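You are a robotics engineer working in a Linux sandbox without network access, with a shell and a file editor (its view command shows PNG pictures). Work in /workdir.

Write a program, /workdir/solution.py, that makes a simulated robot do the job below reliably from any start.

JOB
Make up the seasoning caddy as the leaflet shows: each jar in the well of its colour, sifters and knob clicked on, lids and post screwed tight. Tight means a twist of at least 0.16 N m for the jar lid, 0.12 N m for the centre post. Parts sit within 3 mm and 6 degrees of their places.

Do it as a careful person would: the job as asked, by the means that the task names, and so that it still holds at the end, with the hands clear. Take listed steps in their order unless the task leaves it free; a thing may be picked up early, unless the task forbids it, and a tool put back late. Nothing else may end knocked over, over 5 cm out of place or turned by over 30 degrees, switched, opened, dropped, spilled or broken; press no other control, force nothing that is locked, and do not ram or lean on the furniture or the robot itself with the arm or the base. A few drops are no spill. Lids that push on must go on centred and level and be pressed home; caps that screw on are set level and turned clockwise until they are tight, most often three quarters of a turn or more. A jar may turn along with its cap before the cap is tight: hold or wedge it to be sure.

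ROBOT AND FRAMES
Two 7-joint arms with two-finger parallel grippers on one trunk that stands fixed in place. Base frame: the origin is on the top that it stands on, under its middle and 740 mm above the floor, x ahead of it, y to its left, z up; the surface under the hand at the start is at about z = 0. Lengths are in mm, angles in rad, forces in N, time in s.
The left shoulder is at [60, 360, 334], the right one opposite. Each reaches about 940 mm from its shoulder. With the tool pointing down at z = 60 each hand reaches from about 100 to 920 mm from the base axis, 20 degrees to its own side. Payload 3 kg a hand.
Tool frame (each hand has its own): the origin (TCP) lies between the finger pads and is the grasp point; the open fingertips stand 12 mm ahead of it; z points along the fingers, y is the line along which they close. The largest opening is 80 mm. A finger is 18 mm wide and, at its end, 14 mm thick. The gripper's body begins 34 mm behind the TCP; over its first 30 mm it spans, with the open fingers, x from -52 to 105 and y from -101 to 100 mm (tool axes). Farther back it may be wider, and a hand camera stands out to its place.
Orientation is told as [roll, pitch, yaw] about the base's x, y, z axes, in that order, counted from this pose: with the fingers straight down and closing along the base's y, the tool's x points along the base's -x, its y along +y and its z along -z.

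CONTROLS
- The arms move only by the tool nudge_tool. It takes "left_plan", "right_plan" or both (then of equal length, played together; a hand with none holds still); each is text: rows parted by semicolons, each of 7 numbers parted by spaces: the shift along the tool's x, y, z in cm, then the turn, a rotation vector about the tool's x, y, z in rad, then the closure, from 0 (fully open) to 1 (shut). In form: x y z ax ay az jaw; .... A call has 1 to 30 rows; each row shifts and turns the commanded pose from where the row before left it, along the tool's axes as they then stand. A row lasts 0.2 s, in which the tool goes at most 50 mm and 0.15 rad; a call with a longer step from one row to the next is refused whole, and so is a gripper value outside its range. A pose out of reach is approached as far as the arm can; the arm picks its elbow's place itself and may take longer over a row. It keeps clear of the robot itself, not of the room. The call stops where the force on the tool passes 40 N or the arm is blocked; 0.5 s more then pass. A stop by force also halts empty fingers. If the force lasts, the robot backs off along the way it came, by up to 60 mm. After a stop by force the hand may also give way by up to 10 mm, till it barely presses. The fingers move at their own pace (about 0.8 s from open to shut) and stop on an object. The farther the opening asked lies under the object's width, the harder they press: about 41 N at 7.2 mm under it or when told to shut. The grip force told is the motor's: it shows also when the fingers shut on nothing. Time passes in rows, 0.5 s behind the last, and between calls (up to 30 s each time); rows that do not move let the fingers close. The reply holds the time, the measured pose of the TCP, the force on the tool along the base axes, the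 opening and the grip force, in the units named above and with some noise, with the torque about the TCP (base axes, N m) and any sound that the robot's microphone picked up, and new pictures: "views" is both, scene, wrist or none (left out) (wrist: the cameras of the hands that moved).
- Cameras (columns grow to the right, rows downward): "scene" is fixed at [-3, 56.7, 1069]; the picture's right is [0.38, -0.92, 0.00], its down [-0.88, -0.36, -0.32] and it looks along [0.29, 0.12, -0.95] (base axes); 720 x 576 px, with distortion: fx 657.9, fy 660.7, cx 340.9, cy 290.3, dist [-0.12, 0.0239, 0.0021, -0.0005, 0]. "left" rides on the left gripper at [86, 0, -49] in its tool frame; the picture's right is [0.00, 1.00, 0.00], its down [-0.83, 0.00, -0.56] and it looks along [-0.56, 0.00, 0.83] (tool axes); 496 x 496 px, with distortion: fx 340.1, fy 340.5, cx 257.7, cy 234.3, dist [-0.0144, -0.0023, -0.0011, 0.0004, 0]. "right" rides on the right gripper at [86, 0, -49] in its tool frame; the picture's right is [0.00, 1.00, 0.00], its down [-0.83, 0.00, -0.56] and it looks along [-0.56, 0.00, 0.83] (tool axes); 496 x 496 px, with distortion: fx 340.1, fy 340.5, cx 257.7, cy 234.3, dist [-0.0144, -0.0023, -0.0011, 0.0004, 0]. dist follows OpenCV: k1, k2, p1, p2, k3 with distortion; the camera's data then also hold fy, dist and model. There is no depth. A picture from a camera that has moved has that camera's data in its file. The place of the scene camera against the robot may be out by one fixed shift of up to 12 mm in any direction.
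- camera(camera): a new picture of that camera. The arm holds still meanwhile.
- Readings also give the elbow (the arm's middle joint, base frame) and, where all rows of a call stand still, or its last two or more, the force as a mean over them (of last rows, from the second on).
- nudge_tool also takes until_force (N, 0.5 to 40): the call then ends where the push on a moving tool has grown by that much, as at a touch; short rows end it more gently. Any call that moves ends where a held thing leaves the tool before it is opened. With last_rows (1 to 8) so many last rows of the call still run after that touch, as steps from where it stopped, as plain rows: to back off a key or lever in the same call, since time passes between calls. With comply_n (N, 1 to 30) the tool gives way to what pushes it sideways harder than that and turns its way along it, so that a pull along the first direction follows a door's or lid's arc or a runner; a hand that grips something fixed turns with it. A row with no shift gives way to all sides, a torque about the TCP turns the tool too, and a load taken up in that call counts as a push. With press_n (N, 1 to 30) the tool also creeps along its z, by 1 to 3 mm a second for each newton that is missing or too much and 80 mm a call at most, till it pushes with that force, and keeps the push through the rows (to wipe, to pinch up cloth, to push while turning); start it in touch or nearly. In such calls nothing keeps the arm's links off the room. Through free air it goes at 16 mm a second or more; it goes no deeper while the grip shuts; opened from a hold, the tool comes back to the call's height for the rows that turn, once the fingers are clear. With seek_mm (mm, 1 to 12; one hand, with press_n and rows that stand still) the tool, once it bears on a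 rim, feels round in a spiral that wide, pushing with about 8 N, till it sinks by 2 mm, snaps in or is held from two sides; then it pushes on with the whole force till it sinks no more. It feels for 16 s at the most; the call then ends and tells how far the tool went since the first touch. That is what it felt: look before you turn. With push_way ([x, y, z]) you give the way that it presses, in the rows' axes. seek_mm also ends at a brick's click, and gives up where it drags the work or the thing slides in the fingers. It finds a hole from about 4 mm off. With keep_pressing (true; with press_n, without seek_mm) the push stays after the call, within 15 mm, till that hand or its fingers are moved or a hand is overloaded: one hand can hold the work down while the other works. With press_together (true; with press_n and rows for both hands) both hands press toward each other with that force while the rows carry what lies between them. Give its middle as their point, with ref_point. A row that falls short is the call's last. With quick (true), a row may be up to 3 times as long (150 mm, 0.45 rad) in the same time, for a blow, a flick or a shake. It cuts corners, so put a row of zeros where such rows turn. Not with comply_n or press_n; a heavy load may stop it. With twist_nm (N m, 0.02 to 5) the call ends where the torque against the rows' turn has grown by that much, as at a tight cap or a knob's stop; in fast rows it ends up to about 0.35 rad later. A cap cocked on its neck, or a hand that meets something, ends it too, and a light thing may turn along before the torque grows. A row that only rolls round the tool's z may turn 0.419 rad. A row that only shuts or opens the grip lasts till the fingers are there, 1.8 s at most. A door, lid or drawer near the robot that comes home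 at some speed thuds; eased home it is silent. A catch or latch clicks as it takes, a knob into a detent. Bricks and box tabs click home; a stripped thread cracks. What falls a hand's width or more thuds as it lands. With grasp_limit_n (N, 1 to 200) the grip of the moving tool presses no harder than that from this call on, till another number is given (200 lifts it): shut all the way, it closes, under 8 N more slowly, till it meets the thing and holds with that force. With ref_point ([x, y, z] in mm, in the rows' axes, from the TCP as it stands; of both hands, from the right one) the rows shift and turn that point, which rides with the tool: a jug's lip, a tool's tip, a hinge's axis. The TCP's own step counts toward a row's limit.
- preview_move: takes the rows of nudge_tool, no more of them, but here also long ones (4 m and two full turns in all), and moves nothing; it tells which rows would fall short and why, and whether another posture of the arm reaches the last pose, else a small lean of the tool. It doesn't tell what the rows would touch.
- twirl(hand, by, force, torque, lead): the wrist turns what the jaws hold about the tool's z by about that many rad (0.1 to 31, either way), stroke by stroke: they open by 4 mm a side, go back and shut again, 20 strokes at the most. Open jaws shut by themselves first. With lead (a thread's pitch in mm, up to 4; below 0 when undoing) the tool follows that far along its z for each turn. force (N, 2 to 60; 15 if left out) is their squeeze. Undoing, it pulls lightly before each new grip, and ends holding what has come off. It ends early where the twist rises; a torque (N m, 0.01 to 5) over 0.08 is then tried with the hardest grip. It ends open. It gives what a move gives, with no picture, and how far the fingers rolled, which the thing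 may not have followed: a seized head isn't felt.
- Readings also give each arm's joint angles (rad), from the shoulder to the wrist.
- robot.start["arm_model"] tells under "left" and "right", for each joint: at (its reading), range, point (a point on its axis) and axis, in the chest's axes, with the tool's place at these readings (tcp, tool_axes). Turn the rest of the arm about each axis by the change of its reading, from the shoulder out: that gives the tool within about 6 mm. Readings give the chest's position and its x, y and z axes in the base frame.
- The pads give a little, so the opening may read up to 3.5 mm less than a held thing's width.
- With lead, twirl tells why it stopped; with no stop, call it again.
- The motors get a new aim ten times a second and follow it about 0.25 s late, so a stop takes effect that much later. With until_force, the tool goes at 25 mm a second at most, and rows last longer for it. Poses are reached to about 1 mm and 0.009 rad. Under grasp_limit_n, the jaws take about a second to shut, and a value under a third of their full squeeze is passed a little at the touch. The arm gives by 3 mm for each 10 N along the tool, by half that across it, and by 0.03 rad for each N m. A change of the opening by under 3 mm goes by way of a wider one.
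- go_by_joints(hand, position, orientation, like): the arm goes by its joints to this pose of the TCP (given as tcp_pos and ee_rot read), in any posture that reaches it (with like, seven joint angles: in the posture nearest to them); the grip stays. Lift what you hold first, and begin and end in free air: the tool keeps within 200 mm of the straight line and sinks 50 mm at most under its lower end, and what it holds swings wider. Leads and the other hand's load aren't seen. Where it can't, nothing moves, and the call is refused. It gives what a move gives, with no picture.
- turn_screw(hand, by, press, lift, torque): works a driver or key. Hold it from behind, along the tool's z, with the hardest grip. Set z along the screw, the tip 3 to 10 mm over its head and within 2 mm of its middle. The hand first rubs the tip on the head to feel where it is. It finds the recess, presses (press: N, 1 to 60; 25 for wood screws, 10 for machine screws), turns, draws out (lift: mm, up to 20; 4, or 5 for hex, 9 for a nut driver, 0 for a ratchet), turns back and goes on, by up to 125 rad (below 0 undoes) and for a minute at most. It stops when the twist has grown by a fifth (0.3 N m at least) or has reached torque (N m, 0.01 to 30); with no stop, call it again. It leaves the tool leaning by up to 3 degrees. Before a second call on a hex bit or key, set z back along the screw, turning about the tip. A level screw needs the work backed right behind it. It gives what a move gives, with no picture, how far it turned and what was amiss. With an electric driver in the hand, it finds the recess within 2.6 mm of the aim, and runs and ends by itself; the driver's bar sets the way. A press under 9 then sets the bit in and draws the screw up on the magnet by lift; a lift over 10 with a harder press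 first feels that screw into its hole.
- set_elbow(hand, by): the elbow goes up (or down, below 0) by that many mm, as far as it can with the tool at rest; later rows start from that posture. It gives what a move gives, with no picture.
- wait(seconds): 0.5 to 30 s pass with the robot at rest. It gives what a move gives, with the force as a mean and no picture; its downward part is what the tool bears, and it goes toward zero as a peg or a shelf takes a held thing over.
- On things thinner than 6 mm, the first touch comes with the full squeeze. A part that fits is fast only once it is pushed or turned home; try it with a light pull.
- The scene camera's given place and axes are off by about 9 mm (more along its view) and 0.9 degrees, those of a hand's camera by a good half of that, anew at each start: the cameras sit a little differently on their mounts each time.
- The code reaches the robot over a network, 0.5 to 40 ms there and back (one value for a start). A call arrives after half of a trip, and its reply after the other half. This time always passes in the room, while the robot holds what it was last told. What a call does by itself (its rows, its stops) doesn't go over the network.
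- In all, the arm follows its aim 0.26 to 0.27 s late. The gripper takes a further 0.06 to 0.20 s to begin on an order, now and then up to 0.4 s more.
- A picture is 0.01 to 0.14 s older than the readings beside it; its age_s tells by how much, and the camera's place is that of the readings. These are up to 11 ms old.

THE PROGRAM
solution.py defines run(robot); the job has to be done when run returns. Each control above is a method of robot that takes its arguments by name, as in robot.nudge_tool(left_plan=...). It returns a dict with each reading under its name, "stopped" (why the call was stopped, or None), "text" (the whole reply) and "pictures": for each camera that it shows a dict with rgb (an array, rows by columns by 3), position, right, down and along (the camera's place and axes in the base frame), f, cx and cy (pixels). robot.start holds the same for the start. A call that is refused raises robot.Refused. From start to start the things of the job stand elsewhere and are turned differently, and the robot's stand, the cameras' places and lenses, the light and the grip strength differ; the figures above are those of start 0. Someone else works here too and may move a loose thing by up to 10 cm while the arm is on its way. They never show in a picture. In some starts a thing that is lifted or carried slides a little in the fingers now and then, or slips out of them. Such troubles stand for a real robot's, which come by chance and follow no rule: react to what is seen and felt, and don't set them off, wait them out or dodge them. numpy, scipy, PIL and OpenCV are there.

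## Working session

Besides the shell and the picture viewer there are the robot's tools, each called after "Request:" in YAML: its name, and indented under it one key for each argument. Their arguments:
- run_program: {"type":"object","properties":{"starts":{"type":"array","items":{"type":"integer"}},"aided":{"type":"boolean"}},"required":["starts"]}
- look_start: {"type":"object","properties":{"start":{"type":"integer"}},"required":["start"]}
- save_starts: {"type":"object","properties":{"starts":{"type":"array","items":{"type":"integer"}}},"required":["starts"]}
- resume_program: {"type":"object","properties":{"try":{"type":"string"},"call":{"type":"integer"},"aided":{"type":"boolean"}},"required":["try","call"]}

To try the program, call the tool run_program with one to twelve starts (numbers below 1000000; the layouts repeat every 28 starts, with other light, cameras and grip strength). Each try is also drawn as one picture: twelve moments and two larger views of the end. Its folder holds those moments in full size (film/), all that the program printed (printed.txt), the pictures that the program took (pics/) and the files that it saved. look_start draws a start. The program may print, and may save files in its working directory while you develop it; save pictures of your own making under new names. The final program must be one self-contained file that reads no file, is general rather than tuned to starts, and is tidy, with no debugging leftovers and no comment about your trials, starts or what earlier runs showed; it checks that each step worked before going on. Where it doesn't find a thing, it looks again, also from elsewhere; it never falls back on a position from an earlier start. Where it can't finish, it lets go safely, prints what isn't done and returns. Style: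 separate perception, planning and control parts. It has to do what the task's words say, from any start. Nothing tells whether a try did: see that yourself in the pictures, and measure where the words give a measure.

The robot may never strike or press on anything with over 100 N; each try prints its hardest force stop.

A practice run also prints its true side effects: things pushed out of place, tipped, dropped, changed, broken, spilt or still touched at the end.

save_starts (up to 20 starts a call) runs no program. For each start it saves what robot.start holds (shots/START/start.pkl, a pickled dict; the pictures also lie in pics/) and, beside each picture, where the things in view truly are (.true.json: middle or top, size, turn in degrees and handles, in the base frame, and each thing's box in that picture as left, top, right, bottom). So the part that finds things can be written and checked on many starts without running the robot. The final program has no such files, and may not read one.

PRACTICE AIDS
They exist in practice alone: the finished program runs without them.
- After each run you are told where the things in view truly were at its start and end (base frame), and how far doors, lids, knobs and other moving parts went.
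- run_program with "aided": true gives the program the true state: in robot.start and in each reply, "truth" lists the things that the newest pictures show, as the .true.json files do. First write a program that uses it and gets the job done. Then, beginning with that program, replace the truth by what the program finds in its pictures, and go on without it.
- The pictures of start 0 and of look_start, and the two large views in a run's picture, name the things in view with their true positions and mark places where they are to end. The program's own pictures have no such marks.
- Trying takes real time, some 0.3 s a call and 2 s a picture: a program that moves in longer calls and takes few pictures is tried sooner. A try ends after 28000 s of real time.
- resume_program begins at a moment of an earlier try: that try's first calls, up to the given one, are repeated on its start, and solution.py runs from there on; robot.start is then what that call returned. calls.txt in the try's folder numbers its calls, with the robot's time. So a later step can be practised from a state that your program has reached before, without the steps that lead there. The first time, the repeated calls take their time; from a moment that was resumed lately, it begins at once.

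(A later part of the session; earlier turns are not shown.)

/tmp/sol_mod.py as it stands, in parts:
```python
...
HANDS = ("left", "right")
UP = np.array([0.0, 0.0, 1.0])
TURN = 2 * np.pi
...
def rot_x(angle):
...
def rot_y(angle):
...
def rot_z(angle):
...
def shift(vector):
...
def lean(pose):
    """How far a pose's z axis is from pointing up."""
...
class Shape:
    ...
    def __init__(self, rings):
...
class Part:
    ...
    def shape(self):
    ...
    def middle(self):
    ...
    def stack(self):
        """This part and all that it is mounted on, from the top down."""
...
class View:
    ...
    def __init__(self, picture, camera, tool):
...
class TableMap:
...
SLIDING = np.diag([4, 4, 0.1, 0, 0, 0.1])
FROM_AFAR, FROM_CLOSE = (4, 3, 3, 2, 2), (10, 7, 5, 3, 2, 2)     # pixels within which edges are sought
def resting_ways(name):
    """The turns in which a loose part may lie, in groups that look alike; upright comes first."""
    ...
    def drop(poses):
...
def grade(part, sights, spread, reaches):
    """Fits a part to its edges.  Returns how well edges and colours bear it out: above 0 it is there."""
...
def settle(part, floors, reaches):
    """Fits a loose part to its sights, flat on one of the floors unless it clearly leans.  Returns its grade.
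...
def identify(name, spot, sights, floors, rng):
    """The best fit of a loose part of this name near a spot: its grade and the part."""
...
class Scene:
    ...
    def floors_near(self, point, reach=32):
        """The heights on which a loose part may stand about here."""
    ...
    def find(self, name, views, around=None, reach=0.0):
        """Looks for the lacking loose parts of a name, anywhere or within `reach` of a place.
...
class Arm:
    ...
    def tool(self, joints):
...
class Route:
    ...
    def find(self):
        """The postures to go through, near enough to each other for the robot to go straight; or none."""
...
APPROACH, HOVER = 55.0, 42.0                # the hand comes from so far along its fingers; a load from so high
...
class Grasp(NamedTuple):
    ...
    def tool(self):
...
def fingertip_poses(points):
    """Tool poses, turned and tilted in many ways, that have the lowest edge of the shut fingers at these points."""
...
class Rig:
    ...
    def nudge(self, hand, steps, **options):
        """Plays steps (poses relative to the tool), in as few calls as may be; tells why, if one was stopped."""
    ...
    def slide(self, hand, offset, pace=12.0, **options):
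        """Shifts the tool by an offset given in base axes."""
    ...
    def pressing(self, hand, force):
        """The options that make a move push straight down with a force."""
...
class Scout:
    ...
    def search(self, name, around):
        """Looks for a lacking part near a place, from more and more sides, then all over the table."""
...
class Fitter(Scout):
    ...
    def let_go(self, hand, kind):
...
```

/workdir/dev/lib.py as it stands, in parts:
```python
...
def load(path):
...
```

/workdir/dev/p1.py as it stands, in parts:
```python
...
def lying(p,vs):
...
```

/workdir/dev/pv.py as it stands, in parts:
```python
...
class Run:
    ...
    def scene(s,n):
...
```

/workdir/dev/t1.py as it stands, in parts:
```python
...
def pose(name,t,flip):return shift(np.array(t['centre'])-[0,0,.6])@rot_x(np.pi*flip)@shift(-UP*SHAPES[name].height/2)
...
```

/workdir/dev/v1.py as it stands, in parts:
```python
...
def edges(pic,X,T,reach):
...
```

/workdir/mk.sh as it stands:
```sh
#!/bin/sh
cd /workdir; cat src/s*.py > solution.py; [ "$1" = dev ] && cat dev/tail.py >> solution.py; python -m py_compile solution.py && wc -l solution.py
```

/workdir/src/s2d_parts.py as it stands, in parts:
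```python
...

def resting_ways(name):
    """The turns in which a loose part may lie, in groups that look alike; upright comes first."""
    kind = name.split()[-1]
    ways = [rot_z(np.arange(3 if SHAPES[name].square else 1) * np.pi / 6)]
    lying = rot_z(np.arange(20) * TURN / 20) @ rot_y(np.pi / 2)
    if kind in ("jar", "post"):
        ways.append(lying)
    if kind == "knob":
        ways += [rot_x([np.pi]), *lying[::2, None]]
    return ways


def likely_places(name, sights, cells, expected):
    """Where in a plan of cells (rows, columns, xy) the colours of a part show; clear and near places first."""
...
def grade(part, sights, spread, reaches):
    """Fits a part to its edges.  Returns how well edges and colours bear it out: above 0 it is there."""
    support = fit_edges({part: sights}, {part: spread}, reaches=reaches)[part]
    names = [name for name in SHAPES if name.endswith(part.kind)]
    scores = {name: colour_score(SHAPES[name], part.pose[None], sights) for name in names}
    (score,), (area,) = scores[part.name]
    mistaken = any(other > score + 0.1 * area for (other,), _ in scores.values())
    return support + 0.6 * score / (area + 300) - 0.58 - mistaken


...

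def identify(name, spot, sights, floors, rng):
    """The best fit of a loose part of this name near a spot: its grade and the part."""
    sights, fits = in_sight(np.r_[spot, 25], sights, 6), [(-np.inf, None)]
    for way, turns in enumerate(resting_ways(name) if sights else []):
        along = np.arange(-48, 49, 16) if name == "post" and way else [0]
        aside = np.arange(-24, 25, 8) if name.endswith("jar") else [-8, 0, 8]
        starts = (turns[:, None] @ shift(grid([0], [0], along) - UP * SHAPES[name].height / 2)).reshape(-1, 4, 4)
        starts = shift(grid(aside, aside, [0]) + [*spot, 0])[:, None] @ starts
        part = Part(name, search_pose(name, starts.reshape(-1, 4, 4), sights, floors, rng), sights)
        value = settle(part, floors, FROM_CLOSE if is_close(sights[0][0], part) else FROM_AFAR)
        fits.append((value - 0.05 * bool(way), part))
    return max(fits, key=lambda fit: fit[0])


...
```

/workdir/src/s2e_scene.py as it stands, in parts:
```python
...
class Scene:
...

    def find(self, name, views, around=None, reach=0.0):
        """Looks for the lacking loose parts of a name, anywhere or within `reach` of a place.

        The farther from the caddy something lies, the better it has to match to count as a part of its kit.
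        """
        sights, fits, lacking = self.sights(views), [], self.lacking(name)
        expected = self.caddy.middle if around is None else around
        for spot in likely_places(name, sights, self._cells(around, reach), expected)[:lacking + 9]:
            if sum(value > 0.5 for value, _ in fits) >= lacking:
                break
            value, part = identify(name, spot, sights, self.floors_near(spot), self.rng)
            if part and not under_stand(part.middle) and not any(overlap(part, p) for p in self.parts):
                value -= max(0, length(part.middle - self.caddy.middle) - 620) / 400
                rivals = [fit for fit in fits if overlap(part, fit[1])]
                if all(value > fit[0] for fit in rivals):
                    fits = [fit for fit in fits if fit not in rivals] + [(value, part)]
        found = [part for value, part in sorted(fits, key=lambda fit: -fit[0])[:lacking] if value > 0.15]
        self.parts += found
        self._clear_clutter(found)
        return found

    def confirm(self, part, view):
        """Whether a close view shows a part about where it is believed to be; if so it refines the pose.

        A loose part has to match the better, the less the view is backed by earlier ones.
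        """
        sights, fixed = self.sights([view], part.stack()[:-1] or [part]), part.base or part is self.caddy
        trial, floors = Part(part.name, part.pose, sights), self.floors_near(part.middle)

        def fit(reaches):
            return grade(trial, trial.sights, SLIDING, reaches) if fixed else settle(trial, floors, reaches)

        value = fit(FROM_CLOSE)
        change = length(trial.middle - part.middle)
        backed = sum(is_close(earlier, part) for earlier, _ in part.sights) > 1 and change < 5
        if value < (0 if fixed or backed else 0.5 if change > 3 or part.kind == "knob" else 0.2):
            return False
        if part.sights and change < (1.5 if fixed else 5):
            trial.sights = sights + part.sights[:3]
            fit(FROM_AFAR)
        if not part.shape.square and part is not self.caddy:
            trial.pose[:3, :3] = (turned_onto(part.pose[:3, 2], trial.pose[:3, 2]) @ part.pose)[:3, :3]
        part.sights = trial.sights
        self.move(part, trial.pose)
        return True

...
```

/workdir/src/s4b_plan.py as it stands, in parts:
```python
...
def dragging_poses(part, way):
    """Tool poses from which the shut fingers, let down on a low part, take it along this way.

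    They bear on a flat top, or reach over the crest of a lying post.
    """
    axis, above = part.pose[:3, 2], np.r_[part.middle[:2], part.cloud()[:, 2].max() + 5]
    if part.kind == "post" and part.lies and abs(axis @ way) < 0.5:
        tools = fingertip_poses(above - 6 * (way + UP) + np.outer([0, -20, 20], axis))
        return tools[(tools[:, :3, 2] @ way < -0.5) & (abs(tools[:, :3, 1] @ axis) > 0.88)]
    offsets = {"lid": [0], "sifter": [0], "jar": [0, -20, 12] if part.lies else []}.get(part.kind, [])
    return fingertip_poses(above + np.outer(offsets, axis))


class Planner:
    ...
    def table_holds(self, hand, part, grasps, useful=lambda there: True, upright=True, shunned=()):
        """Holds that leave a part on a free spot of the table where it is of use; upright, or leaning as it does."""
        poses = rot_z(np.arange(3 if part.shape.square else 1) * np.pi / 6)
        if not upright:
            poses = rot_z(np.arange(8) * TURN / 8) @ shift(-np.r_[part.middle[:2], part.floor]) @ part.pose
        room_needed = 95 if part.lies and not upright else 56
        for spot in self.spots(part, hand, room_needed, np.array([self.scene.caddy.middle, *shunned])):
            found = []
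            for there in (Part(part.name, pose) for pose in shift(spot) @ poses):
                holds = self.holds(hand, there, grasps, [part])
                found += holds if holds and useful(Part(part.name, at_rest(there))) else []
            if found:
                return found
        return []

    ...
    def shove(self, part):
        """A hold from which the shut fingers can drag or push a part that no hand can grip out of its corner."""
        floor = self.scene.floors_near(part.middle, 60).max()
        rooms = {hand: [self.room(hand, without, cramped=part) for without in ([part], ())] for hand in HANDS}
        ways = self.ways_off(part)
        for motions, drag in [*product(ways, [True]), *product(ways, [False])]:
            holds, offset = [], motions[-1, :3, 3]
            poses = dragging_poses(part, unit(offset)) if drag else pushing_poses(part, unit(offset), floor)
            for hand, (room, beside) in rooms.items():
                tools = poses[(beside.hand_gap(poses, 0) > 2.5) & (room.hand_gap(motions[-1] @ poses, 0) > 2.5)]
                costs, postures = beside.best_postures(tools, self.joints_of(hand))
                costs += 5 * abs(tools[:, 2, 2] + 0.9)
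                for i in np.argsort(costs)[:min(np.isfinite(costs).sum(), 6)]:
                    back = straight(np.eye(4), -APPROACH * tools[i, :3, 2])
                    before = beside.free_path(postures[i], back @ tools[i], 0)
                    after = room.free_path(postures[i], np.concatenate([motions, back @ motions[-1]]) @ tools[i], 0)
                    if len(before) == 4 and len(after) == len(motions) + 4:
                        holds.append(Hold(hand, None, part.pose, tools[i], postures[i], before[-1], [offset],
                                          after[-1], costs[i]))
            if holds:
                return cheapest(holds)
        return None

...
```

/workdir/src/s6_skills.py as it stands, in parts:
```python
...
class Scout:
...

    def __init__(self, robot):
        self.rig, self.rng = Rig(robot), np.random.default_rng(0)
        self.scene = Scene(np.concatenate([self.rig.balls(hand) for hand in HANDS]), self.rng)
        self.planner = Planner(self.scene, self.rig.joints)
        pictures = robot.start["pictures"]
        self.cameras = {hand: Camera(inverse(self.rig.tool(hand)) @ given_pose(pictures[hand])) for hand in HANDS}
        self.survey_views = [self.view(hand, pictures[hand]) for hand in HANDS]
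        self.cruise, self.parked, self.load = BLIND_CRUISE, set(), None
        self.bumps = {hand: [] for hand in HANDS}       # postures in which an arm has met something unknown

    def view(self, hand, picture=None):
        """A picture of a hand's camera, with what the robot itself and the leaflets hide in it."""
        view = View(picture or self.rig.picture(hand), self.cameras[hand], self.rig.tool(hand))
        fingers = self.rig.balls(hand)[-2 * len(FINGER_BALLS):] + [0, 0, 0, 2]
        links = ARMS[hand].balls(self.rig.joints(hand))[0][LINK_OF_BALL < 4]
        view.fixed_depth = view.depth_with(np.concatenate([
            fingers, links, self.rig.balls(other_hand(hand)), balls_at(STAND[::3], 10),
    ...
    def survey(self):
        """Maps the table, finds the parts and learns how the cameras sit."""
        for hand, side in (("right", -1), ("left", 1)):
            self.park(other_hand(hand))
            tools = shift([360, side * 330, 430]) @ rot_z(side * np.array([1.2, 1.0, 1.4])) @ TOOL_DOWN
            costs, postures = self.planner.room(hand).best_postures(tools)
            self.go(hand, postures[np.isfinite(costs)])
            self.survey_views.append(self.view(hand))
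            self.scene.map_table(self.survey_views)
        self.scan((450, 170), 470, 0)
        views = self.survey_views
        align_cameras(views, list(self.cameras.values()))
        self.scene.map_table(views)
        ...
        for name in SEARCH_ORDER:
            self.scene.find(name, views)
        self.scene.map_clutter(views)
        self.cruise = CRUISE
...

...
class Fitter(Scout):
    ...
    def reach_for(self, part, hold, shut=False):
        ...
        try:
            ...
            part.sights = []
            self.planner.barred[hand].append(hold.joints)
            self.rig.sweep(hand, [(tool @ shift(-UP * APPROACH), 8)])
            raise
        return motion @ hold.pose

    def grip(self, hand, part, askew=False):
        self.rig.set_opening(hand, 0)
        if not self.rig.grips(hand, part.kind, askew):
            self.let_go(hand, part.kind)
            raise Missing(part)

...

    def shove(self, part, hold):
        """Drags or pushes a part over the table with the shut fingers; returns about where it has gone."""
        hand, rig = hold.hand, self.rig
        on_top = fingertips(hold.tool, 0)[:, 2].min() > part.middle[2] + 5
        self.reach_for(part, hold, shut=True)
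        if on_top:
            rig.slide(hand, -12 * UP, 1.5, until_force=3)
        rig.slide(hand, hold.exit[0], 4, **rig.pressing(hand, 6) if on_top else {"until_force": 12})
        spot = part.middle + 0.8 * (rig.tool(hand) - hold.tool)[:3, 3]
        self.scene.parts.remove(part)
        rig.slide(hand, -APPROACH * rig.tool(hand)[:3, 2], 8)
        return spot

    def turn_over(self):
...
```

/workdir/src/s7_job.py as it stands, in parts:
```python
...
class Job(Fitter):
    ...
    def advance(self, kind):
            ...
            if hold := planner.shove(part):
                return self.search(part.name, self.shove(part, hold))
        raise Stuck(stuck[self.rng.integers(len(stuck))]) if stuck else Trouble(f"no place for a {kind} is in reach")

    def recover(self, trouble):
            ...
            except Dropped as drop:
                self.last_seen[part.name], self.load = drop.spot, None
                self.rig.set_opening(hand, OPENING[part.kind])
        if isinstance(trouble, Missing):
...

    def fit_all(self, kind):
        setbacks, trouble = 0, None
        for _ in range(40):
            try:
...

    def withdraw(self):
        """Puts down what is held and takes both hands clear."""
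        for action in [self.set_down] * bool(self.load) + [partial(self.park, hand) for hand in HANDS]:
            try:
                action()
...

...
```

```bash
cd /workdir; grep -n -A12 "^def turned_onto" src/s0_head.py; grep -n -A3 "^def lean\|^def about" src/s0_head.py; sed -n '/^class Room/,$p' src/s3_arm.py; cat dev/ed.py; cat dev/t2.py | head -50
```

```text
126:def turned_onto(axis, goal):
127-    """The least turn that brings one direction onto another."""
128-    normal = np.cross(axis, goal)
129-    return twist(np.r_[0, 0, 0, unit(normal) * np.arctan2(length(normal), axis @ goal)])
130-
131-
132-def grid(*axes):
133-    return np.stack(np.meshgrid(*axes, indexing="ij"), -1).reshape(-1, len(axes)).astype(float)
134-
135-
136-TOOL_DOWN = np.diag([-1.0, 1.0, -1.0, 1.0])
137-
138-
95:def about(point, motion):
96-    """A motion given in base axes, with its turn made about a point."""
97-    return shift(point) @ motion @ shift(-np.asarray(point))
98-
--
117:def lean(pose):
118-    """How far a pose's z axis is from pointing up."""
119-    return np.arccos(np.clip(pose[..., 2, 2], -1, 1))
120-
class Room:
    """Everything that one arm must keep off: table, walls, things, the robot itself."""

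    FAR = 45.0

    def __init__(self, hand, points, walls, other_joints, barred=(), link_berth=20.0, floor=BOARD):
        self.arm, self.barred, self.link_berth, self.floor = ARMS[hand], barred, link_berth, floor
        self.things = cKDTree(np.concatenate([points, [[0, 0, -1e4]]]), balanced_tree=False)
        self.walls = walls
        self.other = None
        if other_joints is not None:
            links, tool = ARMS[other_hand(hand)].balls(other_joints)
            self.other = np.concatenate([links, carry_balls(tool, hand_balls(80)[::3] + [0, 0, 0, 8])])
            self.other[:, 3] += 45

    def _gaps(self, tree, balls, berth=0.0):
        apart, _ = tree.query(balls[..., :3], distance_upper_bound=self.FAR + berth + balls[..., 3].max(initial=0))
        return apart - balls[..., 3] - berth

    def gap(self, balls):
        """Free distance around each set of balls, the table top left aside."""
        back, left, right = self.walls
        x, y, z, radius = np.moveaxis(balls, -1, 0)
        lamps = np.maximum(back - LAMP_DEPTH - x, LAMP_FOOT - z)
        walls = np.min([back - x, lamps, left - y, y - right], 0) - radius - 10
        gaps = np.minimum(self._gaps(self.things, balls), self._gaps(STAND_TREE, balls, 2))
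        return np.minimum(np.minimum(gaps, walls).min(-1), self.FAR)

    def hand_gap(self, tools, opening):
        balls, body = carry_balls(tools, hand_balls(opening)), slice(len(HAND_BALLS))
        above_table = (balls[..., 2] - balls[..., 3])[..., body].min(-1) - self.floor
        kept_off = self._gaps(KEEP_OUT, balls, BERTH)
        kept_off = np.where(tools[..., 2, 3] < 26, kept_off[..., body].min(-1), kept_off.min(-1))
        return np.min([self.gap(balls), above_table, kept_off], 0)

    def arm_gap(self, joints):
        """Free distance around the links, and between the arm, its hand and the rest of the robot."""
        links, tool = self.arm.balls(joints)
        hand = carry_balls(tool, np.r_[HAND_BALLS[::2], HAND_BALLS[-3:-2], [(0, 40, 0, 12), (0, -40, 0, 12)]])
        column = links[..., LINK_OF_BALL <= 1, :]
        moving, outer = links[..., LINK_OF_BALL >= 2, :], links[..., LINK_OF_BALL >= 4, :]
        gaps = [self.gap(moving) - self.link_berth, (moving[..., 2] - moving[..., 3]).min(-1) - 20,
                ball_gap(outer, column) - 30, ball_gap(hand, column) - BERTH + 6,
                ball_gap(hand, links[..., (LINK_OF_BALL >= 2) & (LINK_OF_BALL <= 4), :]) + 12]
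        if self.other is not None:
            gaps.append(ball_gap(np.concatenate([moving, hand], -2), self.other))
        return np.min(gaps, 0)

    def free_path(self, joints, tools, opening):
        """The postures along a row of tool poses, as far as the arm can follow it without touching anything."""
        path = self.arm.follow(joints, tools)
        if not len(path):
            return path
        gaps = np.array([self.arm_gap(np.r_[[joints], path]) + 3,
                         self.hand_gap(np.r_[[self.arm.tool(joints)], tools[:len(path)]], opening)])
        free = (gaps[:, 1:] > np.minimum(gaps[:, :1] - 1, 0)).all(0)
        return path[:np.argmin(np.r_[free, False])]

    def best_postures(self, tools, near=None, tries=3):
        """For each tool pose the least awkward posture with free links: its cost (inf if none), its angles."""
        costs, chosen = np.full(len(tools), np.inf), np.zeros((len(tools), 7))
        index, joints = self.arm.postures(tools)
        cost = awkwardness(joints)
        if near is not None:
            cost = cost + 0.5 * abs(joints - near).max(1)
        for posture in self.barred:
            cost = cost + 15 * (abs(joints - posture).max(1) < 0.3)
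        for _ in range(tries):
            if not len(index):
                break
            order = np.lexsort((cost, index))
            first = order[np.r_[True, np.diff(index[order]) > 0]]
            gap = self.arm_gap(joints[first])
            free = first[gap > 0]
            costs[index[free]] = cost[free] + np.maximum(0, 20 - gap[gap > 0]) / 20
            chosen[index] = np.where(np.isinf(costs[index])[:, None], 0, chosen[index])
            chosen[index[first]] = joints[first]
            keep = np.isinf(costs[index]) & (abs(joints - chosen[index]).max(1) > 0.35)
            index, joints, cost = index[keep], joints[keep], cost[keep]
        return costs, chosen

    def sight(self, eyes, target, skip):
        """Whether nothing stands between each eye and the target; `skip` mm round the target don't count."""
        reach = length(eyes - target)[:, None]
        along = skip + (reach - skip) * np.linspace(0, 1, 24)
        points = target + unit(eyes - target)[:, None] * along[..., None]
        balls = np.concatenate([points, np.zeros(along.shape + (1,))], -1)
        columns = np.min([length(points[..., :2] - s[:2]).min(1) for s in SHOULDER.values()], 0)
        return (self._gaps(self.things, balls).min(1) > 10) & (self._gaps(STAND_TREE, balls).min(1) > 10) & (
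            columns > 75)


class Route:
    """Finds a way through joint space that rises just clear of loose things and keeps off all that is known."""

    def __init__(self, room, start, goal, opening, load, cruise, shunned, rng):
        self.room, self.opening, self.load, self.cruise, self.rng = room, opening, load, cruise, rng
        self.ends = np.array([start, goal])
        self.shunned = [joints for joints in shunned if abs(self.ends - joints).max(1).min() > 0.25]
        self.end_tools = room.arm.tool(self.ends)
        self.end_gaps, self.end_heights = self._measure(self.ends)[:2]

    def _measure(self, joints):
        tools = self.room.arm.tool(joints)
        hand = hand_balls(self.opening)
        balls = carry_balls(tools, hand if self.load is None else np.concatenate([hand, self.load]))
        gaps = np.minimum(self.room.gap(balls), self.room.arm_gap(joints) + 12)
        gaps = np.minimum(gaps, self.room.hand_gap(tools, self.opening) + 4)
        return gaps, (balls[..., 2] - balls[..., 3]).min(-1), tools

    def _free(self, joints, margin, slope):
        """Whether each posture is free.  Near the two ends less room will do, as they have less."""
        gaps, heights, tools = self._measure(joints)
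        for posture in self.shunned:
            gaps[abs(joints - posture).max(1) < 0.25] = -np.inf
        offsets = tools[:, None, :3, 3] - self.end_tools[:, :3, 3]
        gap_needed = (np.minimum(self.end_gaps, 8) - 2.5 + 0.01 * margin * length(offsets)).min(1)
        height_needed = (self.end_heights - 8 + slope * np.maximum(0, length(offsets[..., :2]) - 15)).min(1)
        return (gaps > np.minimum(gap_needed, margin)) & (heights > np.minimum(height_needed, self.cruise))

    def _leg_free(self, first, second, margin, slope):
        steps = int(abs(second - first) @ [24, 24, 14, 18, 10, 10, 5]) + 3
        return self._free(np.linspace(first, second, steps)[1:-1], margin, slope).all()

    def _levelled(self, joints, heights):
        """These postures with the hand raised or lowered to some heights, as far as it will go."""
        _, now, tools = self._measure(joints)
        return [posture for start, tool, rise in zip(joints, tools, heights - now)
                for posture in self.room.arm.follow(start, straight(tool, rise * UP))[-1:]]

    def _above(self, end, most):
        """Postures straight above one end of the way."""
        rise = np.arange(1, 9) * 35.0
        joints = self.room.arm.follow(self.ends[end], shift(rise[:, None] * UP) @ self.end_tools[end])
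        joints = joints[:np.argmin(np.r_[joint_margin(joints, USUAL_RANGE).min(1) > -0.7, False])]
        enough = np.searchsorted(rise, self.cruise + 10 - self.end_heights[end])
        return [joints[i] for i in sorted({min(i, len(joints) - 1) for i in (enough, enough + 2, 7)[:most]}) if i >= 0]

    def _escape(self, end, margin, slope):
        """A chain of postures that leads from one end of the way into open room."""
        chain = [self.ends[end]]
        for _ in range(4):
            joints = chain[-1] + self.rng.normal(0, 0.25, (60, 7))
            joints = joints[(joint_margin(joints).min(1) > 0.05) & self._free(joints, margin, slope)]
            gaps, heights, _ = self._measure(joints)
            merit = np.minimum(gaps, 40) / 10 + np.minimum(heights, 300) / 50 - awkwardness(joints)
            chain += islice((step for step in joints[np.argsort(-merit)[:8]]
                             if self._leg_free(chain[-1], step, margin, slope)), 1)
        return chain[1:]

    def _random(self, count):
        mix = self.rng.uniform(0, 1, (count, 1))
        joints = self.ends[0] * mix + self.ends[1] * (1 - mix)
        joints += self.rng.normal([0, -0.4, 0, -0.35, 0, 0.3, 0], [0.4, 0.3, 0.25, 0.3, 0.3, 0.3, 0.4], (count, 7))
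        joints = np.clip(joints, USUAL_RANGE[:, 0] + 0.15, USUAL_RANGE[:, 1] - 0.15)
        return [*joints[::3], *self._levelled(joints, self.cruise + self.rng.uniform(20, 180, count))]

    def _search(self, nodes, margin, slope):
        """Shortest way from the first node to the second; legs are checked only when they are needed."""
        needless_rise = np.maximum(0, self._measure(nodes)[1] - max(self.cruise, *self.end_heights) - 30)
        cost = abs(nodes[:, None] - nodes).max(-1) + 0.4 + needless_rise / (400 if self.load is None else 100)
        queue, reached = [(0.0, 0.0, 0, 0)], {}
        while queue:
            _, so_far, node, before = heapq.heappop(queue)
            if node in reached or node and not self._leg_free(nodes[before], nodes[node], margin, slope):
                continue
            reached[node] = reached.get(before, []) + [nodes[node]]
            if node == 1:
                return reached[node]
            for after in set(range(len(nodes))) - set(reached):
                total = so_far + cost[node, after]
                heapq.heappush(queue, (total + (after != 1) * cost[after, 1], total, after, node))
        return None

    def find(self):
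        """The postures to go through, near enough to each other for the robot to go straight; or none."""
        between = self._levelled(np.linspace(*self.ends, 7)[1:-1], self.cruise + 40)
        for count, margin, slope in ((0, 20, 1.2), (16, 16, 0.8), (48, 10, 0.2)):
            above = [joints for end in (0, 1) for joints in self._above(end, 3 if count else 2)]
            escapes = [joints for end in (0, 1) if count for joints in self._escape(end, margin, slope)]
            extra = np.array(between + above + escapes + self._random(count)).reshape(-1, 7)
            nodes = np.concatenate([self.ends, extra[self._free(extra, margin, slope)]])
            way = self._search(nodes, margin, slope)
            if way:
                return [joints for first, second in zip(way, way[1:])
                        for joints in np.linspace(first, second, int(abs(second - first)[:6].max() / 1.1) + 2)[1:]]
        return []


def sub(f,a,b,n=1):
    if not f.endswith(('.py','.sh')): f+='.py'
    f='/workdir/'+(f if '/' in f else 'src/'+f)
    s=open(f).read(); assert s.count(a)==n,(f,a,s.count(a)); open(f,'w').write(s.replace(a,b))
from dev.t1 import *
def lid(b,*c):
    s=turned_shape(("black", (0, 0), (0, 23.5), (20.6, 22.3), (20.6, 0)), sharp=[(0, 23.5), (20.6, 22.3)]);s.hollow_out(b,*c);return s
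def sif(b,*c,side=True):
    shape = turned_shape(("white", (0, 0)), ("shade", (0, 19.2)), ("white", (7.3, 19.4), (8.6, 18.6), (8.6, 0)),sharp=[(7.3, 19.4)])
    shape.keep_edges(shape.edges[:, 0, 2] > 6);shape.mark(circle(8.6, 2));shape.mark(circle(0, 19.2), -UP)
    shape.hollow_out(b,*c)
    if not side:shape.keep_edges(~((shape.edges[:,0,2]==0)&(length(shape.edges[:,0,:2])<18.5)))
    return shape
def test(name,shape,lab):
    SHAPES[name]=shape;rows=[]
    for f,n,nm,t,v in D:
        if nm!=name:continue
        P=[Part(name,pose(name,t,k)) for k in (0,1)];g=[grade(p,[(v,v.fixed_depth)],SLIDING,FROM_CLOSE) for p in P]
        rows.append((t['tilt']>90,length(v.pose[:3,3]-t['centre']),*g))
    A=np.array(rows,float);d=A[:,3]-A[:,2];i=A[:,0]>0
    print(name,lab,'up max',np.percentile(d[~i],[50,100]),'inv close',np.percentile(d[i&(A[:,1]<200)],[0,50]),'inv far',np.percentile(d[i&(A[:,1]>200)],[0,50]),'grade',np.percentile(A[i&(A[:,1]<200),3],[0,50]),flush=True)
for a in [(21.2,),(20.8,),(20.4,),(20.8,(18.6,16.8)),(20.8,(17,16.8)),(20.8,(18.6,16))]:test('lid',lid(*a),a)
for a in [(17.8,(7.2,2)),(18,(7.2,2),(7.2,17)),(17.6,(7.2,2),(7.2,17.4)),(17.6,(7,2),(7,16.5))]:
    test('sifter',sif(*a),a);test('sifter',sif(*a,side=False),(a,'no inner rim'))
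```

```bash
cd /workdir; export OMP_NUM_THREADS=1 OPENBLAS_NUM_THREADS=1; cat > dev/e1.py <<'EOF'
from dev.ed import sub
# perception of tumbled caps
sub('s2d_parts','''def resting_ways(name):
    """The turns in which a loose part may lie, in groups that look alike; upright comes first."""
''','''def resting_ways(name, tumbled):
    """The turns in which a loose part may lie, in groups that look alike; upright comes first.

    A lid or sifter lies otherwise only if it has tumbled.
    """
''')
sub('s2d_parts','''        ways += [rot_x([np.pi]), *lying[::2, None]]
    return ways
''','''        ways += [rot_x([np.pi]), *lying[::2, None]]
    if kind in ("lid", "sifter") and tumbled:
        ways += [rot_x([np.pi])] + [lying[:10], lying[10:]] * (kind == "lid")
    return ways
''')
sub('s2d_parts','''    """Fits a part to its edges.  Returns how well edges and colours bear it out: above 0 it is there."""
''','''    """Fits a part to its edges.  Returns how well edges and colours bear it out: above 0 it is there.

    The edges in the hollow of an upturned cap are faint, so it gets an allowance.
    """
''')
sub('s2d_parts','''    return support + 0.6 * score / (area + 300) - 0.58 - mistaken
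''','''    upturned = part.shape.bore > 0 and part.pose[2, 2] < -0.5
    return support + 0.6 * score / (area + 300) - 0.58 - mistaken + 0.12 * upturned
''')
sub('s2d_parts','def identify(name, spot, sights, floors, rng):','def identify(name, spot, sights, floors, tumbled, rng):')
sub('s2d_parts','enumerate(resting_ways(name) if sights else [])','enumerate(resting_ways(name, tumbled) if sights else [])')
sub('s2e_scene','def find(self, name, views, around=None, reach=0.0):','def find(self, name, views, around=None, reach=0.0, tumbled=True):')
sub('s2e_scene','self.floors_near(spot), self.rng)','self.floors_near(spot), tumbled, self.rng)')
sub('s6_skills','            self.scene.find(name, views)\n','            self.scene.find(name, views, tumbled=False)\n')
sub('s2e_scene','''        A loose part has to match the better, the less the view is backed by earlier ones.
        """
        sights, fixed = self.sights([view], part.stack()[:-1] or [part]), part.base or part is self.caddy
        trial, floors = Part(part.name, part.pose, sights), self.floors_near(part.middle)

        def fit(reaches):
            return grade(trial, trial.sights, SLIDING, reaches) if fixed else settle(trial, floors, reaches)

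        value = fit(FROM_CLOSE)
''','''        A loose part has to match the better, the less the view is backed by earlier ones.  A loose cap may
        turn out to be the other way up.
        """
        sights, fixed = self.sights([view], part.stack()[:-1] or [part]), part.base or part is self.caddy
        floors, flipped = self.floors_near(part.middle), part.pose @ shift(UP * part.shape.height) @ rot_x(np.pi)

        def fit(trial, reaches):
            return grade(trial, trial.sights, SLIDING, reaches) if fixed else settle(trial, floors, reaches)

        trial, rival = (Part(part.name, pose, sights) for pose in (part.pose, flipped))
        value = fit(trial, FROM_CLOSE)
        if part.shape.bore and not fixed and (better := fit(rival, FROM_CLOSE)) > value + 0.03:
            part.pose, trial, value = flipped, rival, better
''')
sub('s2e_scene','            fit(FROM_AFAR)\n','            fit(trial, FROM_AFAR)\n')
# leaning put-down
sub('s4b_plan','''        """Holds that leave a part on a free spot of the table where it is of use; upright, or leaning as it does."""
''','''        """Holds that leave a part on a free spot of the table where it is of use; upright, or leaning as it does.

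        A squat part is left leaning so little that it rights itself.
        """
''')
sub('s4b_plan','''            poses = rot_z(np.arange(8) * TURN / 8) @ shift(-np.r_[part.middle[:2], part.floor]) @ part.pose
''','''            left = part if part.shape.height > 50 else Part(part.name, rot_y(min(lean(part.pose), 0.55)))
            poses = rot_z(np.arange(8) * TURN / 8) @ shift(-np.r_[left.middle[:2], left.floor]) @ left.pose
''')
# drags
sub('s4b_plan','''    return fingertip_poses(above + np.outer(offsets, axis))
''','''    tools = fingertip_poses(above + np.outer(offsets, axis))
    return tools[tools[:, 2, 2] > -0.99]
''')
sub('s4b_plan','costs += 5 * abs(tools[:, 2, 2] + 0.9)','costs += 12 * abs(tools[:, 2, 2] + 0.9)')
sub('s6_skills','''        """Drags or pushes a part over the table with the shut fingers; returns about where it has gone."""
''','''        """Drags or pushes a part over the table with the shut fingers; afterwards it has to be sought."""
''')
sub('s6_skills','''        if on_top:
            rig.slide(hand, -12 * UP, 1.5, until_force=3)
        rig.slide(hand, hold.exit[0], 4, **rig.pressing(hand, 6) if on_top else {"until_force": 12})
        spot = part.middle + 0.8 * (rig.tool(hand) - hold.tool)[:3, 3]
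        self.scene.parts.remove(part)
        rig.slide(hand, -APPROACH * rig.tool(hand)[:3, 2], 8)
        return spot
''','''        self.planner.barred[hand].append(hold.joints)
        try:
            if on_top:
                rig.slide(hand, -12 * UP, 1.5, until_force=3)
                rig.nudge(hand, [np.eye(4)] * 6, **rig.pressing(hand, 13))
            rig.slide(hand, hold.exit[0], 4, **rig.pressing(hand, 13) if on_top else {"until_force": 12})
        finally:
            self.forget(part, part.middle + 0.7 * (rig.tool(hand) - hold.tool)[:3, 3])
            rig.slide(hand, -APPROACH * rig.tool(hand)[:3, 2], 8)
''')
sub('s6_skills','''        self.bumps = {hand: [] for hand in HANDS}       # postures in which an arm has met something unknown
''','''        self.bumps = {hand: [] for hand in HANDS}       # postures in which an arm has met something unknown
        self.last_seen = {}                             # about where a part of some name went missing

    def forget(self, part, spot):
        """Notes that a loose part has to be sought, near a spot first."""
        self.scene.parts = [other for other in self.scene.parts if other is not part]
        self.last_seen[part.name] = spot
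''')
sub('s7_job','''    def __init__(self, robot):
        super().__init__(robot)
        self.last_seen = {}         # where a part of some name went missing

''','')
sub('s7_job','return self.search(part.name, self.shove(part, hold))','return self.shove(part, hold)')
sub('s7_job','''                self.last_seen[part.name], self.load = drop.spot, None
''','''                self.load = None
                self.forget(part, drop.spot)
''')
sub('s7_job','''                self.scene.parts.remove(part)
                self.last_seen[part.name] = part.middle
''','''                self.forget(part, part.middle)
''')
sub('s7_job','for _ in range(40):','for _ in range(60):')
sub('s7_job','''        for action in [self.set_down] * bool(self.load) + [partial(self.park, hand) for hand in HANDS]:
''','''        for action in [self.set_down] * bool(self.load) + [self.unload] + [partial(self.park, h) for h in HANDS]:
''')
sub('s6_skills','''    def shove(self, part, hold):''','''    def unload(self):
        """Lowers a load, if there is one, gently on to whatever is under it."""
        if load := self.load:
            self.load, lowest = None, Part(load.part.name, self.rig.tool(load.hand) @ load.pose).floor
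            try:
                self.rig.slide(load.hand, -(lowest + 5) * UP, 4, until_force=4)
            finally:
                self.let_go(load.hand, load.part.kind)

    def shove(self, part, hold):''')
EOF
python -m dev.e1 && ./mk.sh dev && awk 'length>120' src/*.py; cat dev/t1.py | head -30; grep -n "identify\|resting_ways\|last_seen" dev/*.py | grep -v e1.py | cut -c1-150
```

```text
2869 solution.py
from dev.pv import *
D=[]
for f,n,name,t,d in pickle.load(open('/tmp/caps.pkl','rb')):
    v=View.__new__(View);v.__dict__.update(d);v.camera=Camera(*d['camera']);D.append((f,n,name,t,v))
def pose(name,t,flip):return shift(np.array(t['centre'])-[0,0,.6])@rot_x(np.pi*flip)@shift(-UP*SHAPES[name].height/2)
if __name__=='__main__':
  rows=[];ims=[]
  for f,n,name,t,v in D:
    P=[Part(name,pose(name,t,k)) for k in (0,1)];g=[grade(p,[(v,v.fixed_depth)],SLIDING,FROM_CLOSE) for p in P]
    rows.append((name=='lid',t['tilt']>90,length(v.pose[:3,3]-t['centre']),*g))
    if t['tilt']>90 and rows[-1][2]<200:ims.append(overlay(v,[P[1]],60,2))
  A=np.array(rows,float)
  for k in (0,1):
    for inv in (0,1):
        a=A[(A[:,0]==k)&(A[:,1]==inv)];d=a[:,4]-a[:,3]
        print(['sifter','lid'][k],'inv' if inv else 'up',len(a),'true grade',np.percentile(a[:,3+inv],[0,10,50,90]),'inv-up',np.percentile(d,[0,5,50,95,100]), np.c_[a[:,2],d].round(2).tolist() if inv else '')
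  sheet(ims[::-1][:12],'/tmp/a.jpg',6)
dev/bench.py:26:    L.identify=ident
dev/bench.py:39:I0=L.identify
dev/p8.py:15:            g,p=identify(name,spot,S,rng)
dev/q2.py:9:            g,p=identify(name,spot,sights,S.floors_near(spot),S.rng)
dev/q3.py:10:    g,p=identify('red jar',pl[np.argmin(d)],sights,S.floors_near(m.middle),S.rng);print(g,p.middle)
```

```bash
cd /workdir; grep -n "ADVANCE\|Setback\|refused\|REFUSED" runs/031_start34/log.txt | cut -c1-150 | sed -n '1,200p' | tail -32; cat dev/tail.py | cut -c1-220; grep -n "ADVANCE\|Setback" runs/031_start52/log.txt | cut -c1-120 | head -20
```

```text
349:ADVANCE sifter at call 260
370:ADVANCE sifter at call 275
390:ADVANCE sifter at call 288
415:ADVANCE sifter at call 307
437:ADVANCE sifter at call 322
458:ADVANCE sifter at call 337
480:ADVANCE sifter at call 352
488:ADVANCE sifter at call 356
508:ADVANCE sifter at call 370
530:ADVANCE lid at call 385
548:ADVANCE lid at call 398
554:ADVANCE lid at call 402
598:ADVANCE lid at call 433
642:ADVANCE lid at call 464
692:ADVANCE lid at call 500
699:ADVANCE lid at call 503
706:ADVANCE lid at call 508
752:ADVANCE lid at call 541
793:ADVANCE lid at call 569
799:ADVANCE lid at call 571
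806:ADVANCE lid at call 576
851:ADVANCE lid at call 608
857:ADVANCE lid at call 610
864:ADVANCE lid at call 615
909:ADVANCE lid at call 647
915:ADVANCE lid at call 649
925:ADVANCE lid at call 656
969:ADVANCE lid at call 687
975:ADVANCE lid at call 689
982:ADVANCE lid at call 694
1025:ADVANCE lid at call 724
1065:ADVANCE lid at call 751


# ---------------------------------------------------------------- development only
import pickle, time, traceback, os, sys
np.set_printoptions(precision=1, suppress=True, linewidth=200)
CFG = {}
exec(open('/workdir/dev/cfg.py').read(), CFG)
_LOG, _REC, _CHECK, _TRUTH, _N = open('log.txt', 'w'), [], [], {}, [0]
_NAME = {'paprika jar': 'red jar', 'turmeric jar': 'yellow jar', 'oregano jar': 'green jar', 'garlic jar': 'purple jar',
         'pepper jar': 'blue jar', 'sifter': 'sifter', 'jar lid': 'lid', 'centre post': 'post', 'carrying knob': 'knob',
         'caddy base': 'caddy'}
_LAST = {'truth': [], 'job': None, 'time': 0}
def log(*a):
    print(*a, file=_LOG, flush=True)
def vs_truth(name, pose):
    mid = place(pose, UP[None] * SHAPES[name].height / 2)[0]
    c = [t for t in _LAST['truth'] if _NAME.get(t['name']) == name]
    if not c:
        return ''
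    t = min(c, key=lambda t: length(mid - t['centre']))
    return f"err {mid - t['centre']} tilt {np.degrees(lean(pose)):.0f}:{t['tilt']}"
_call0 = Rig._call
def _call(self, control, **k):
    t = time.process_time() - _LAST.get('cpu', 0)
    try:
        r = _call0(self, control, **k)
    except Trouble as e:
        _N[0] += 1
        log(f'  #{_N[0]} {control} {e}'[:300], np.round(k.get('like', 0), 2).tolist())
        _REC.append((control, k, None))
        raise
    _N[0] += 1
    _LAST['cpu'] = time.process_time()
    if 'truth' in r:
        _LAST['truth'] = r['truth']
    _REC.append((control, k, {**r, 'pictures': {h: {a: b for a, b in p.items() if a != 'rgb'} for h, p in (r.get('pictures') or {}).items()}}))
    h = k.get('hand') or k.get('camera') or ('left' if 'left_plan' in k else 'right')
    if control == 'camera':
        log(f'  #{_N[0]} camera {h} cpu {t:.1f}')
    else:
        s = self.state
        opt = {a: b for a, b in k.items() if a not in ('left_plan', 'right_plan', 'hand', 'position', 'orientation', 'like')}
        rows = k.get(h + '_plan', '').count(';') + 1 if control == 'nudge_tool' else ''
        extra = [l.replace('the force on the tool ', 'force ').replace(' by as much as was asked', '')[:90] for l in r['text'].split('\n') if not l.startswith(('time', 'left_', 'right_', 'chest', 'pictures', 'truth', 'he
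        log(f"  #{_N[0]} {s['time']} {control[:5]}{rows} {h[0]} {opt or ''} p={s[h + '_tcp_pos']} e={np.round(s[h + '_ee_rot'], 2).tolist()} F={s[h + '_contact_force']} T={s[h + '_torque']} op={s[h + '_opening']} cpu {t:
    return r
Rig._call = _call
def _wrap(cls, name, before=None, after=None):
    f = getattr(cls, name) if cls else globals()[name]
    def g(*a, **k):
        if before:
            m = before(*a, **k)
            if m: log(m)
        r = f(*a, **k)
        if after:
            m = after(r, *a, **k)
            if m: log(m)
        return r
    setattr(cls, name, g) if cls else globals().__setitem__(name, g)
_grades = []
_wrap(None, 'grade', after=lambda r, *a, **k: _grades.append(round(float(r), 2)))
def _state(job):
    s = job.scene
    return dict(call=_N[0], parts=[(p.name, p.pose, s.parts.index(p.base) if p.base else None) for p in s.parts], leaflets=np.float32(s.leaflets),
                clutter=np.float32(s.clutter), walls=s.walls, near_walls=s.near_walls, cams={h: (c.mount, c.error, c.cast) for h, c in job.cameras.items()},
                parked=set(job.parked), rest=dict(job.planner.rest), jaw=dict(job.rig.jaw), joints={h: job.rig.joints(h) for h in HANDS})
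def restore(job, st, sums):
    s = job.scene
    s.parts = [Part(n, p) for n, p, _ in st['parts']]
    for p, (_, _, b) in zip(s.parts, st['parts']):
        p.base = None if b is None else s.parts[b]
    s.leaflets, s.clutter, s.walls, s.near_walls = st['leaflets'], st['clutter'], st['walls'], st['near_walls']
    s.table.sums = sums
    s.floor = s.table.heights()
    for h, c in job.cameras.items():
        c.mount, c.error, c.cast = st['cams'][h]
    job.parked, job.planner.rest, job.cruise = set(st['parked']), dict(st['rest']), CRUISE
def _check(job, kind):
    _CHECK.append(_state(job))
    return f'ADVANCE {kind} at call {_N[0]}'
_wrap(Job, 'advance', before=_check)
exec(open('/workdir/dev/hooks.py').read())
_run0 = run
_init0 = Job.__init__
def _init(self, robot):
    _LAST['job'] = self
    _init0(self, robot)
Job.__init__ = _init
def run(robot):
    _LAST['truth'] = robot.start.get('truth', [])
    start0 = robot.start
    if CFG.get('resume'):
        folder, call = CFG['resume']
        old = pickle.load(open(f'/workdir/runs/{folder}/rec.pkl', 'rb'))
        st = [c for c in old['check'] if c['call'] == call][-1]
        _N[0] = call
        assert all(abs(np.array(robot.start[h + '_joint angles']) - st['joints'][h]).max() < 0.05 for h in HANDS if h + '_joint angles' in robot.start), 'cfg does not match'
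        if robot.start.get('truth') and 'caddy base' in [t['name'] for t in robot.start['truth']]:
            assert length(np.array(next(t['centre'] for t in robot.start['truth'] if t['name'] == 'caddy base'))[:2] - st['parts'][0][1][:2, 3]) < 30, 'cfg does not match'
        robot.start = {**robot.start, 'pictures': pickle.load(open('/workdir/shots/0/start.pkl', 'rb'))['pictures']}
        def survey(job):
            restore(job, st, old['sums'])
            job.survey_views = []
        Job.survey = survey
    try:
        CFG['main'](globals(), robot) if CFG.get('main') else _run0(robot)
    except Exception:
        traceback.print_exc(limit=-4, file=sys.stdout)
        traceback.print_exc(file=_LOG)
    finally:
        job = _LAST['job']
        _CHECK.append(_state(job))
        pickle.dump(dict(rec=_REC, check=_CHECK, sums=np.float32(job.scene.table.sums),
                         start={**start0, 'pictures': {h: {a: b for a, b in p.items() if a != 'rgb'} for h, p in (start0.get('pictures') or {}).items()}}), open('rec.pkl', 'wb'))
        _LOG.close()
        print('t', job.rig.state['time'], 'calls', _N[0], 'cpu', round(time.process_time()))
89:ADVANCE jar at call 79
121:ADVANCE jar at call 101
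142:ADVANCE jar at call 115
163:ADVANCE jar at call 129
185:ADVANCE jar at call 145
207:ADVANCE jar at call 160
218:ADVANCE jar at call 168
228:ADVANCE jar at call 175
239:ADVANCE jar at call 183
250:ADVANCE jar at call 191
261:ADVANCE jar at call 199
272:ADVANCE jar at call 207
282:ADVANCE jar at call 214
292:ADVANCE jar at call 221
304:ADVANCE jar at call 230
315:ADVANCE jar at call 238
325:ADVANCE jar at call 245
335:ADVANCE jar at call 252
345:ADVANCE jar at call 259
355:ADVANCE jar at call 266
```

```bash
cd /workdir; sed -n '530,556p' runs/031_start34/log.txt | cut -c1-170; head -530 runs/031_start34/log.txt | grep -c "was refused"; head -207 runs/031_start52/log.txt | grep -c "was refused"; echo "resume=('031_start34',385)" > dev/cfg.py
```

```text
ADVANCE lid at call 385
MOVE lid right from [ 392.6 -598.    10.3] to seat [ 368.7 -131.8   89.2] cost 3.0
  #386 731.0 nudge1 r  p=[237.8, -93.0, 167.1] e=[0.0, 0.0, 1.59] F=[-0.5, -0.3, -0.6] T=[-0.01, -0.02, -0.04] op=61.3 cpu 1.9
  #387 733.1 go_by r  p=[400.8, -246.0, 171.7] e=[0.02, 0.0, 0.33] F=[0.4, -0.2, -0.6] T=[-0.01, -0.03, 0.01] op=61.3 cpu 0.5
  #388 735.0 go_by r  p=[434.0, -494.8, 172.3] e=[0.01, 0.01, -0.94] F=[-0.2, 0.3, 0.0] T=[-0.02, -0.02, 0.04] op=61.3 cpu 0.0
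  #389 736.3 go_by r  p=[393.4, -598.3, 70.3] e=[0.0, 0.0, -1.45] F=[0.5, -0.4, -0.7] T=[-0.01, -0.03, -0.01] op=61.3 cpu 0.0
  #390 camera right cpu 0.0
CONFIRM lid True grades [0.56, 0.54, 0.62, 0.63] moved [ 0.  0. -0.] at [ 392.6 -598.    10.3] err [-0.4  0.  -0.7] tilt 0:0
  #391 740.1 nudge15 r {'until_force': 5} p=[391.9, -598.3, 13.5] e=[0.0, 0.0, -1.45] F=[-0.3, 0.3, 1.0] T=[-0.03, -0.01, 0.0] op=61.3 cpu 0.2
  #392 740.9 go_by r  p=[393.4, -598.0, 14.7] e=[0.0, 0.0, -1.45] F=[0.5, -1.0, -0.3] T=[-0.02, -0.03, -0.01] op=61.3 cpu 0.0
  #393 742.6 nudge1 r  p=[393.4, -598.0, 14.8] e=[0.0, 0.0, -1.45] F=[-0.2, -0.2, 0.4] T=[-0.01, 0.0, 0.04] op=46.0 cpu 0.0
  #394 camera right cpu 0.0
HELD lid support [0.76] best 0.76 change [ 0.4 -0.2 -0.5  0.   0.5 -0. ] given err [ 0.4  0.1 -0.7] tilt 0:0 seen err [ 0.2  0.5 -0.2] tilt 1:0
  #395 744.0 nudge4 r  p=[392.8, -597.6, 56.8] e=[0.0, 0.0, -1.45] F=[0.3, 0.1, -0.1] T=[0.01, -0.04, -0.02] op=46.0 cpu 0.0
  #396 746.3 go_by r  p=[434.3, -520.3, 193.8] e=[0.01, 0.01, -1.32] F=[-0.9, 0.2, 0.4] T=[0.0, 0.01, -0.02] op=0.0 cpu 0.4 stopped (right hand): the held thing left the 
RECOVER the right arm did not arrive: stopped (right hand): the held thing left the tool; the commanded pose is now the measured one
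  #397 747.8 wait r {'seconds': 1.0} p=[434.4, -520.4, 193.8] e=[0.01, 0.01, -1.32] F=[-0.4, 0.5, -0.2] T=[-0.02, 0.01, 0.03] op=0.0 cpu 0.0
  #398 749.2 nudge1 r  p=[434.3, -520.4, 193.8] e=[0.01, 0.01, -1.32] F=[-0.3, 0.8, -0.9] T=[-0.02, 0.02, 0.01] op=61.4 cpu 0.0
ADVANCE lid at call 398
  #399 751.8 go_by r  p=[407.0, -533.7, 160.8] e=[0.0, -0.0, -1.31] F=[0.3, -0.3, 0.7] T=[-0.01, 0.01, -0.01] op=61.4 cpu 1.7
  #400 camera right cpu 0.0
  #401 755.5 go_by r  p=[391.4, -573.3, 161.1] e=[0.0, -0.0, 0.52] F=[-0.8, 0.3, 0.0] T=[0.01, 0.04, -0.01] op=61.4 cpu 0.3
  #402 camera right cpu 0.0
FIND lid [[377.0, -576.0, 10.0]]
ADVANCE lid at call 402
MOVE lid right from [ 376.8 -575.8   10.3] to seat [ 368.7 -131.8   89.2] cost 3.0
  #403 760.6 go_by r  p=[377.4, -576.3, 70.0] e=[-0.0, 0.0, -1.09] F=[0.8, -0.6, 0.4] T=[0.01, -0.01, 0.02] op=61.4 cpu 2.5
0
0
```

Request:
resume_program:
  try: "031_start34"
  call: 385
  aided: true

```text
start 34: the program ran to its end; ended at 1219 s after 230 calls; force stops 0; side effects: none; picture: runs/037_start34/film.png
truly, at the start (base frame, mm): caddy base middle [310.0, -90.0, 20.0], turned -90.0 degrees; paprika jar middle [407.0, 323.0, 56.0], turned -31.0 degrees; turmeric jar middle [501.0, 163.0, 48.0], turned 26.0 degrees; oregano jar middle [264.0, 449.0, 48.0], turned -64.0 degrees; garlic jar middle [100.0, 1.0, 48.0], turned 54.0 degrees; pepper jar middle [150.0, 74.0, 22.0], turned -103.0 degrees; sifter middle [281.0, -253.0, 13.0], turned 129.0 degrees; jar lid middle [215.0, -383.0, 19.0], turned 43.0 degrees; sifter middle [320.0, 71.0, 13.0], turned -135.0 degrees; jar lid middle [33.0, -487.0, 11.0], turned -91.0 degrees; sifter middle [317.0, -355.0, 13.0], turned -20.0 degrees; sifter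 middle [301.0, -439.0, 13.0], turned -172.0 degrees; jar lid middle [393.0, -598.0, 11.0], turned 126.0 degrees; sifter middle [423.0, -460.0, 11.0], turned 91.0 degrees; jar lid middle [393.0, -335.0, 19.0], turned -40.0 degrees; centre post middle [258.0, 61.0, 77.0], turned 20.0 degrees
truly, at the end (base frame, mm): caddy base middle [310.0, -90.0, 20.0], turned -90.0 degrees; paprika jar middle [239.0, -90.0, 58.0], turned -90.0 degrees; turmeric jar middle [288.0, -159.0, 58.0], turned -108.0 degrees; oregano jar middle [368.0, -132.0, 58.0], turned -39.0 degrees; garlic jar middle [391.0, -83.0, 50.0], turned 34.0 degrees; pepper jar middle [288.0, -21.0, 58.0], turned -165.0 degrees; jar lid middle [348.0, -41.0, 51.0], turned -138.0 degrees; jar lid middle [368.0, -132.0, 100.0], turned -151.0 degrees; sifter middle [288.0, -159.0, 103.0], turned 167.0 degrees; jar lid middle [146.0, -255.0, 11.0], turned 106.0 degrees; sifter middle [349.0, 3.0, 33.0], turned -145.0 degrees; jar lid middle [327.0, -592.0, 11.0], turned 17.0 degrees; sifter middle [239.0, -90.0, 103.0], turned 179.0 degrees; jar lid middle [288.0, -21.0, 100.0], turned -43.0 degrees; centre post middle [258.0, 61.0, 77.0], turned 20.0 degrees; carrying knob middle [218.0, 197.0, 23.0], turned -44.0 degrees
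Setback: the right arm did not arrive: stopped (right hand): the held thing left the tool; the commanded pose is now the measured one
Setback: the lid is not where it was
Setback: the lid is not where it was
Setback: the lid is not where it was
Setback: the lid is not where it was
Setback: the lid is not where it was
Setback: the lid is not where it was
Setback: the lid is not where it was
Setback: the lid is not where it was
Setback: the lid is not where it was
Setback: the lid is not where it was
Setback: the lid is not where it was
Setback: the lid is not where it was
Setback: the lid is not where it was
Setback: the lid is not where it was
Setback: the lid is not where it was
Stopped: the lid step was given up
Not fitted: 1 x post, 1 x knob, 3 x lid
t 1219.2 calls 615 cpu 132
```

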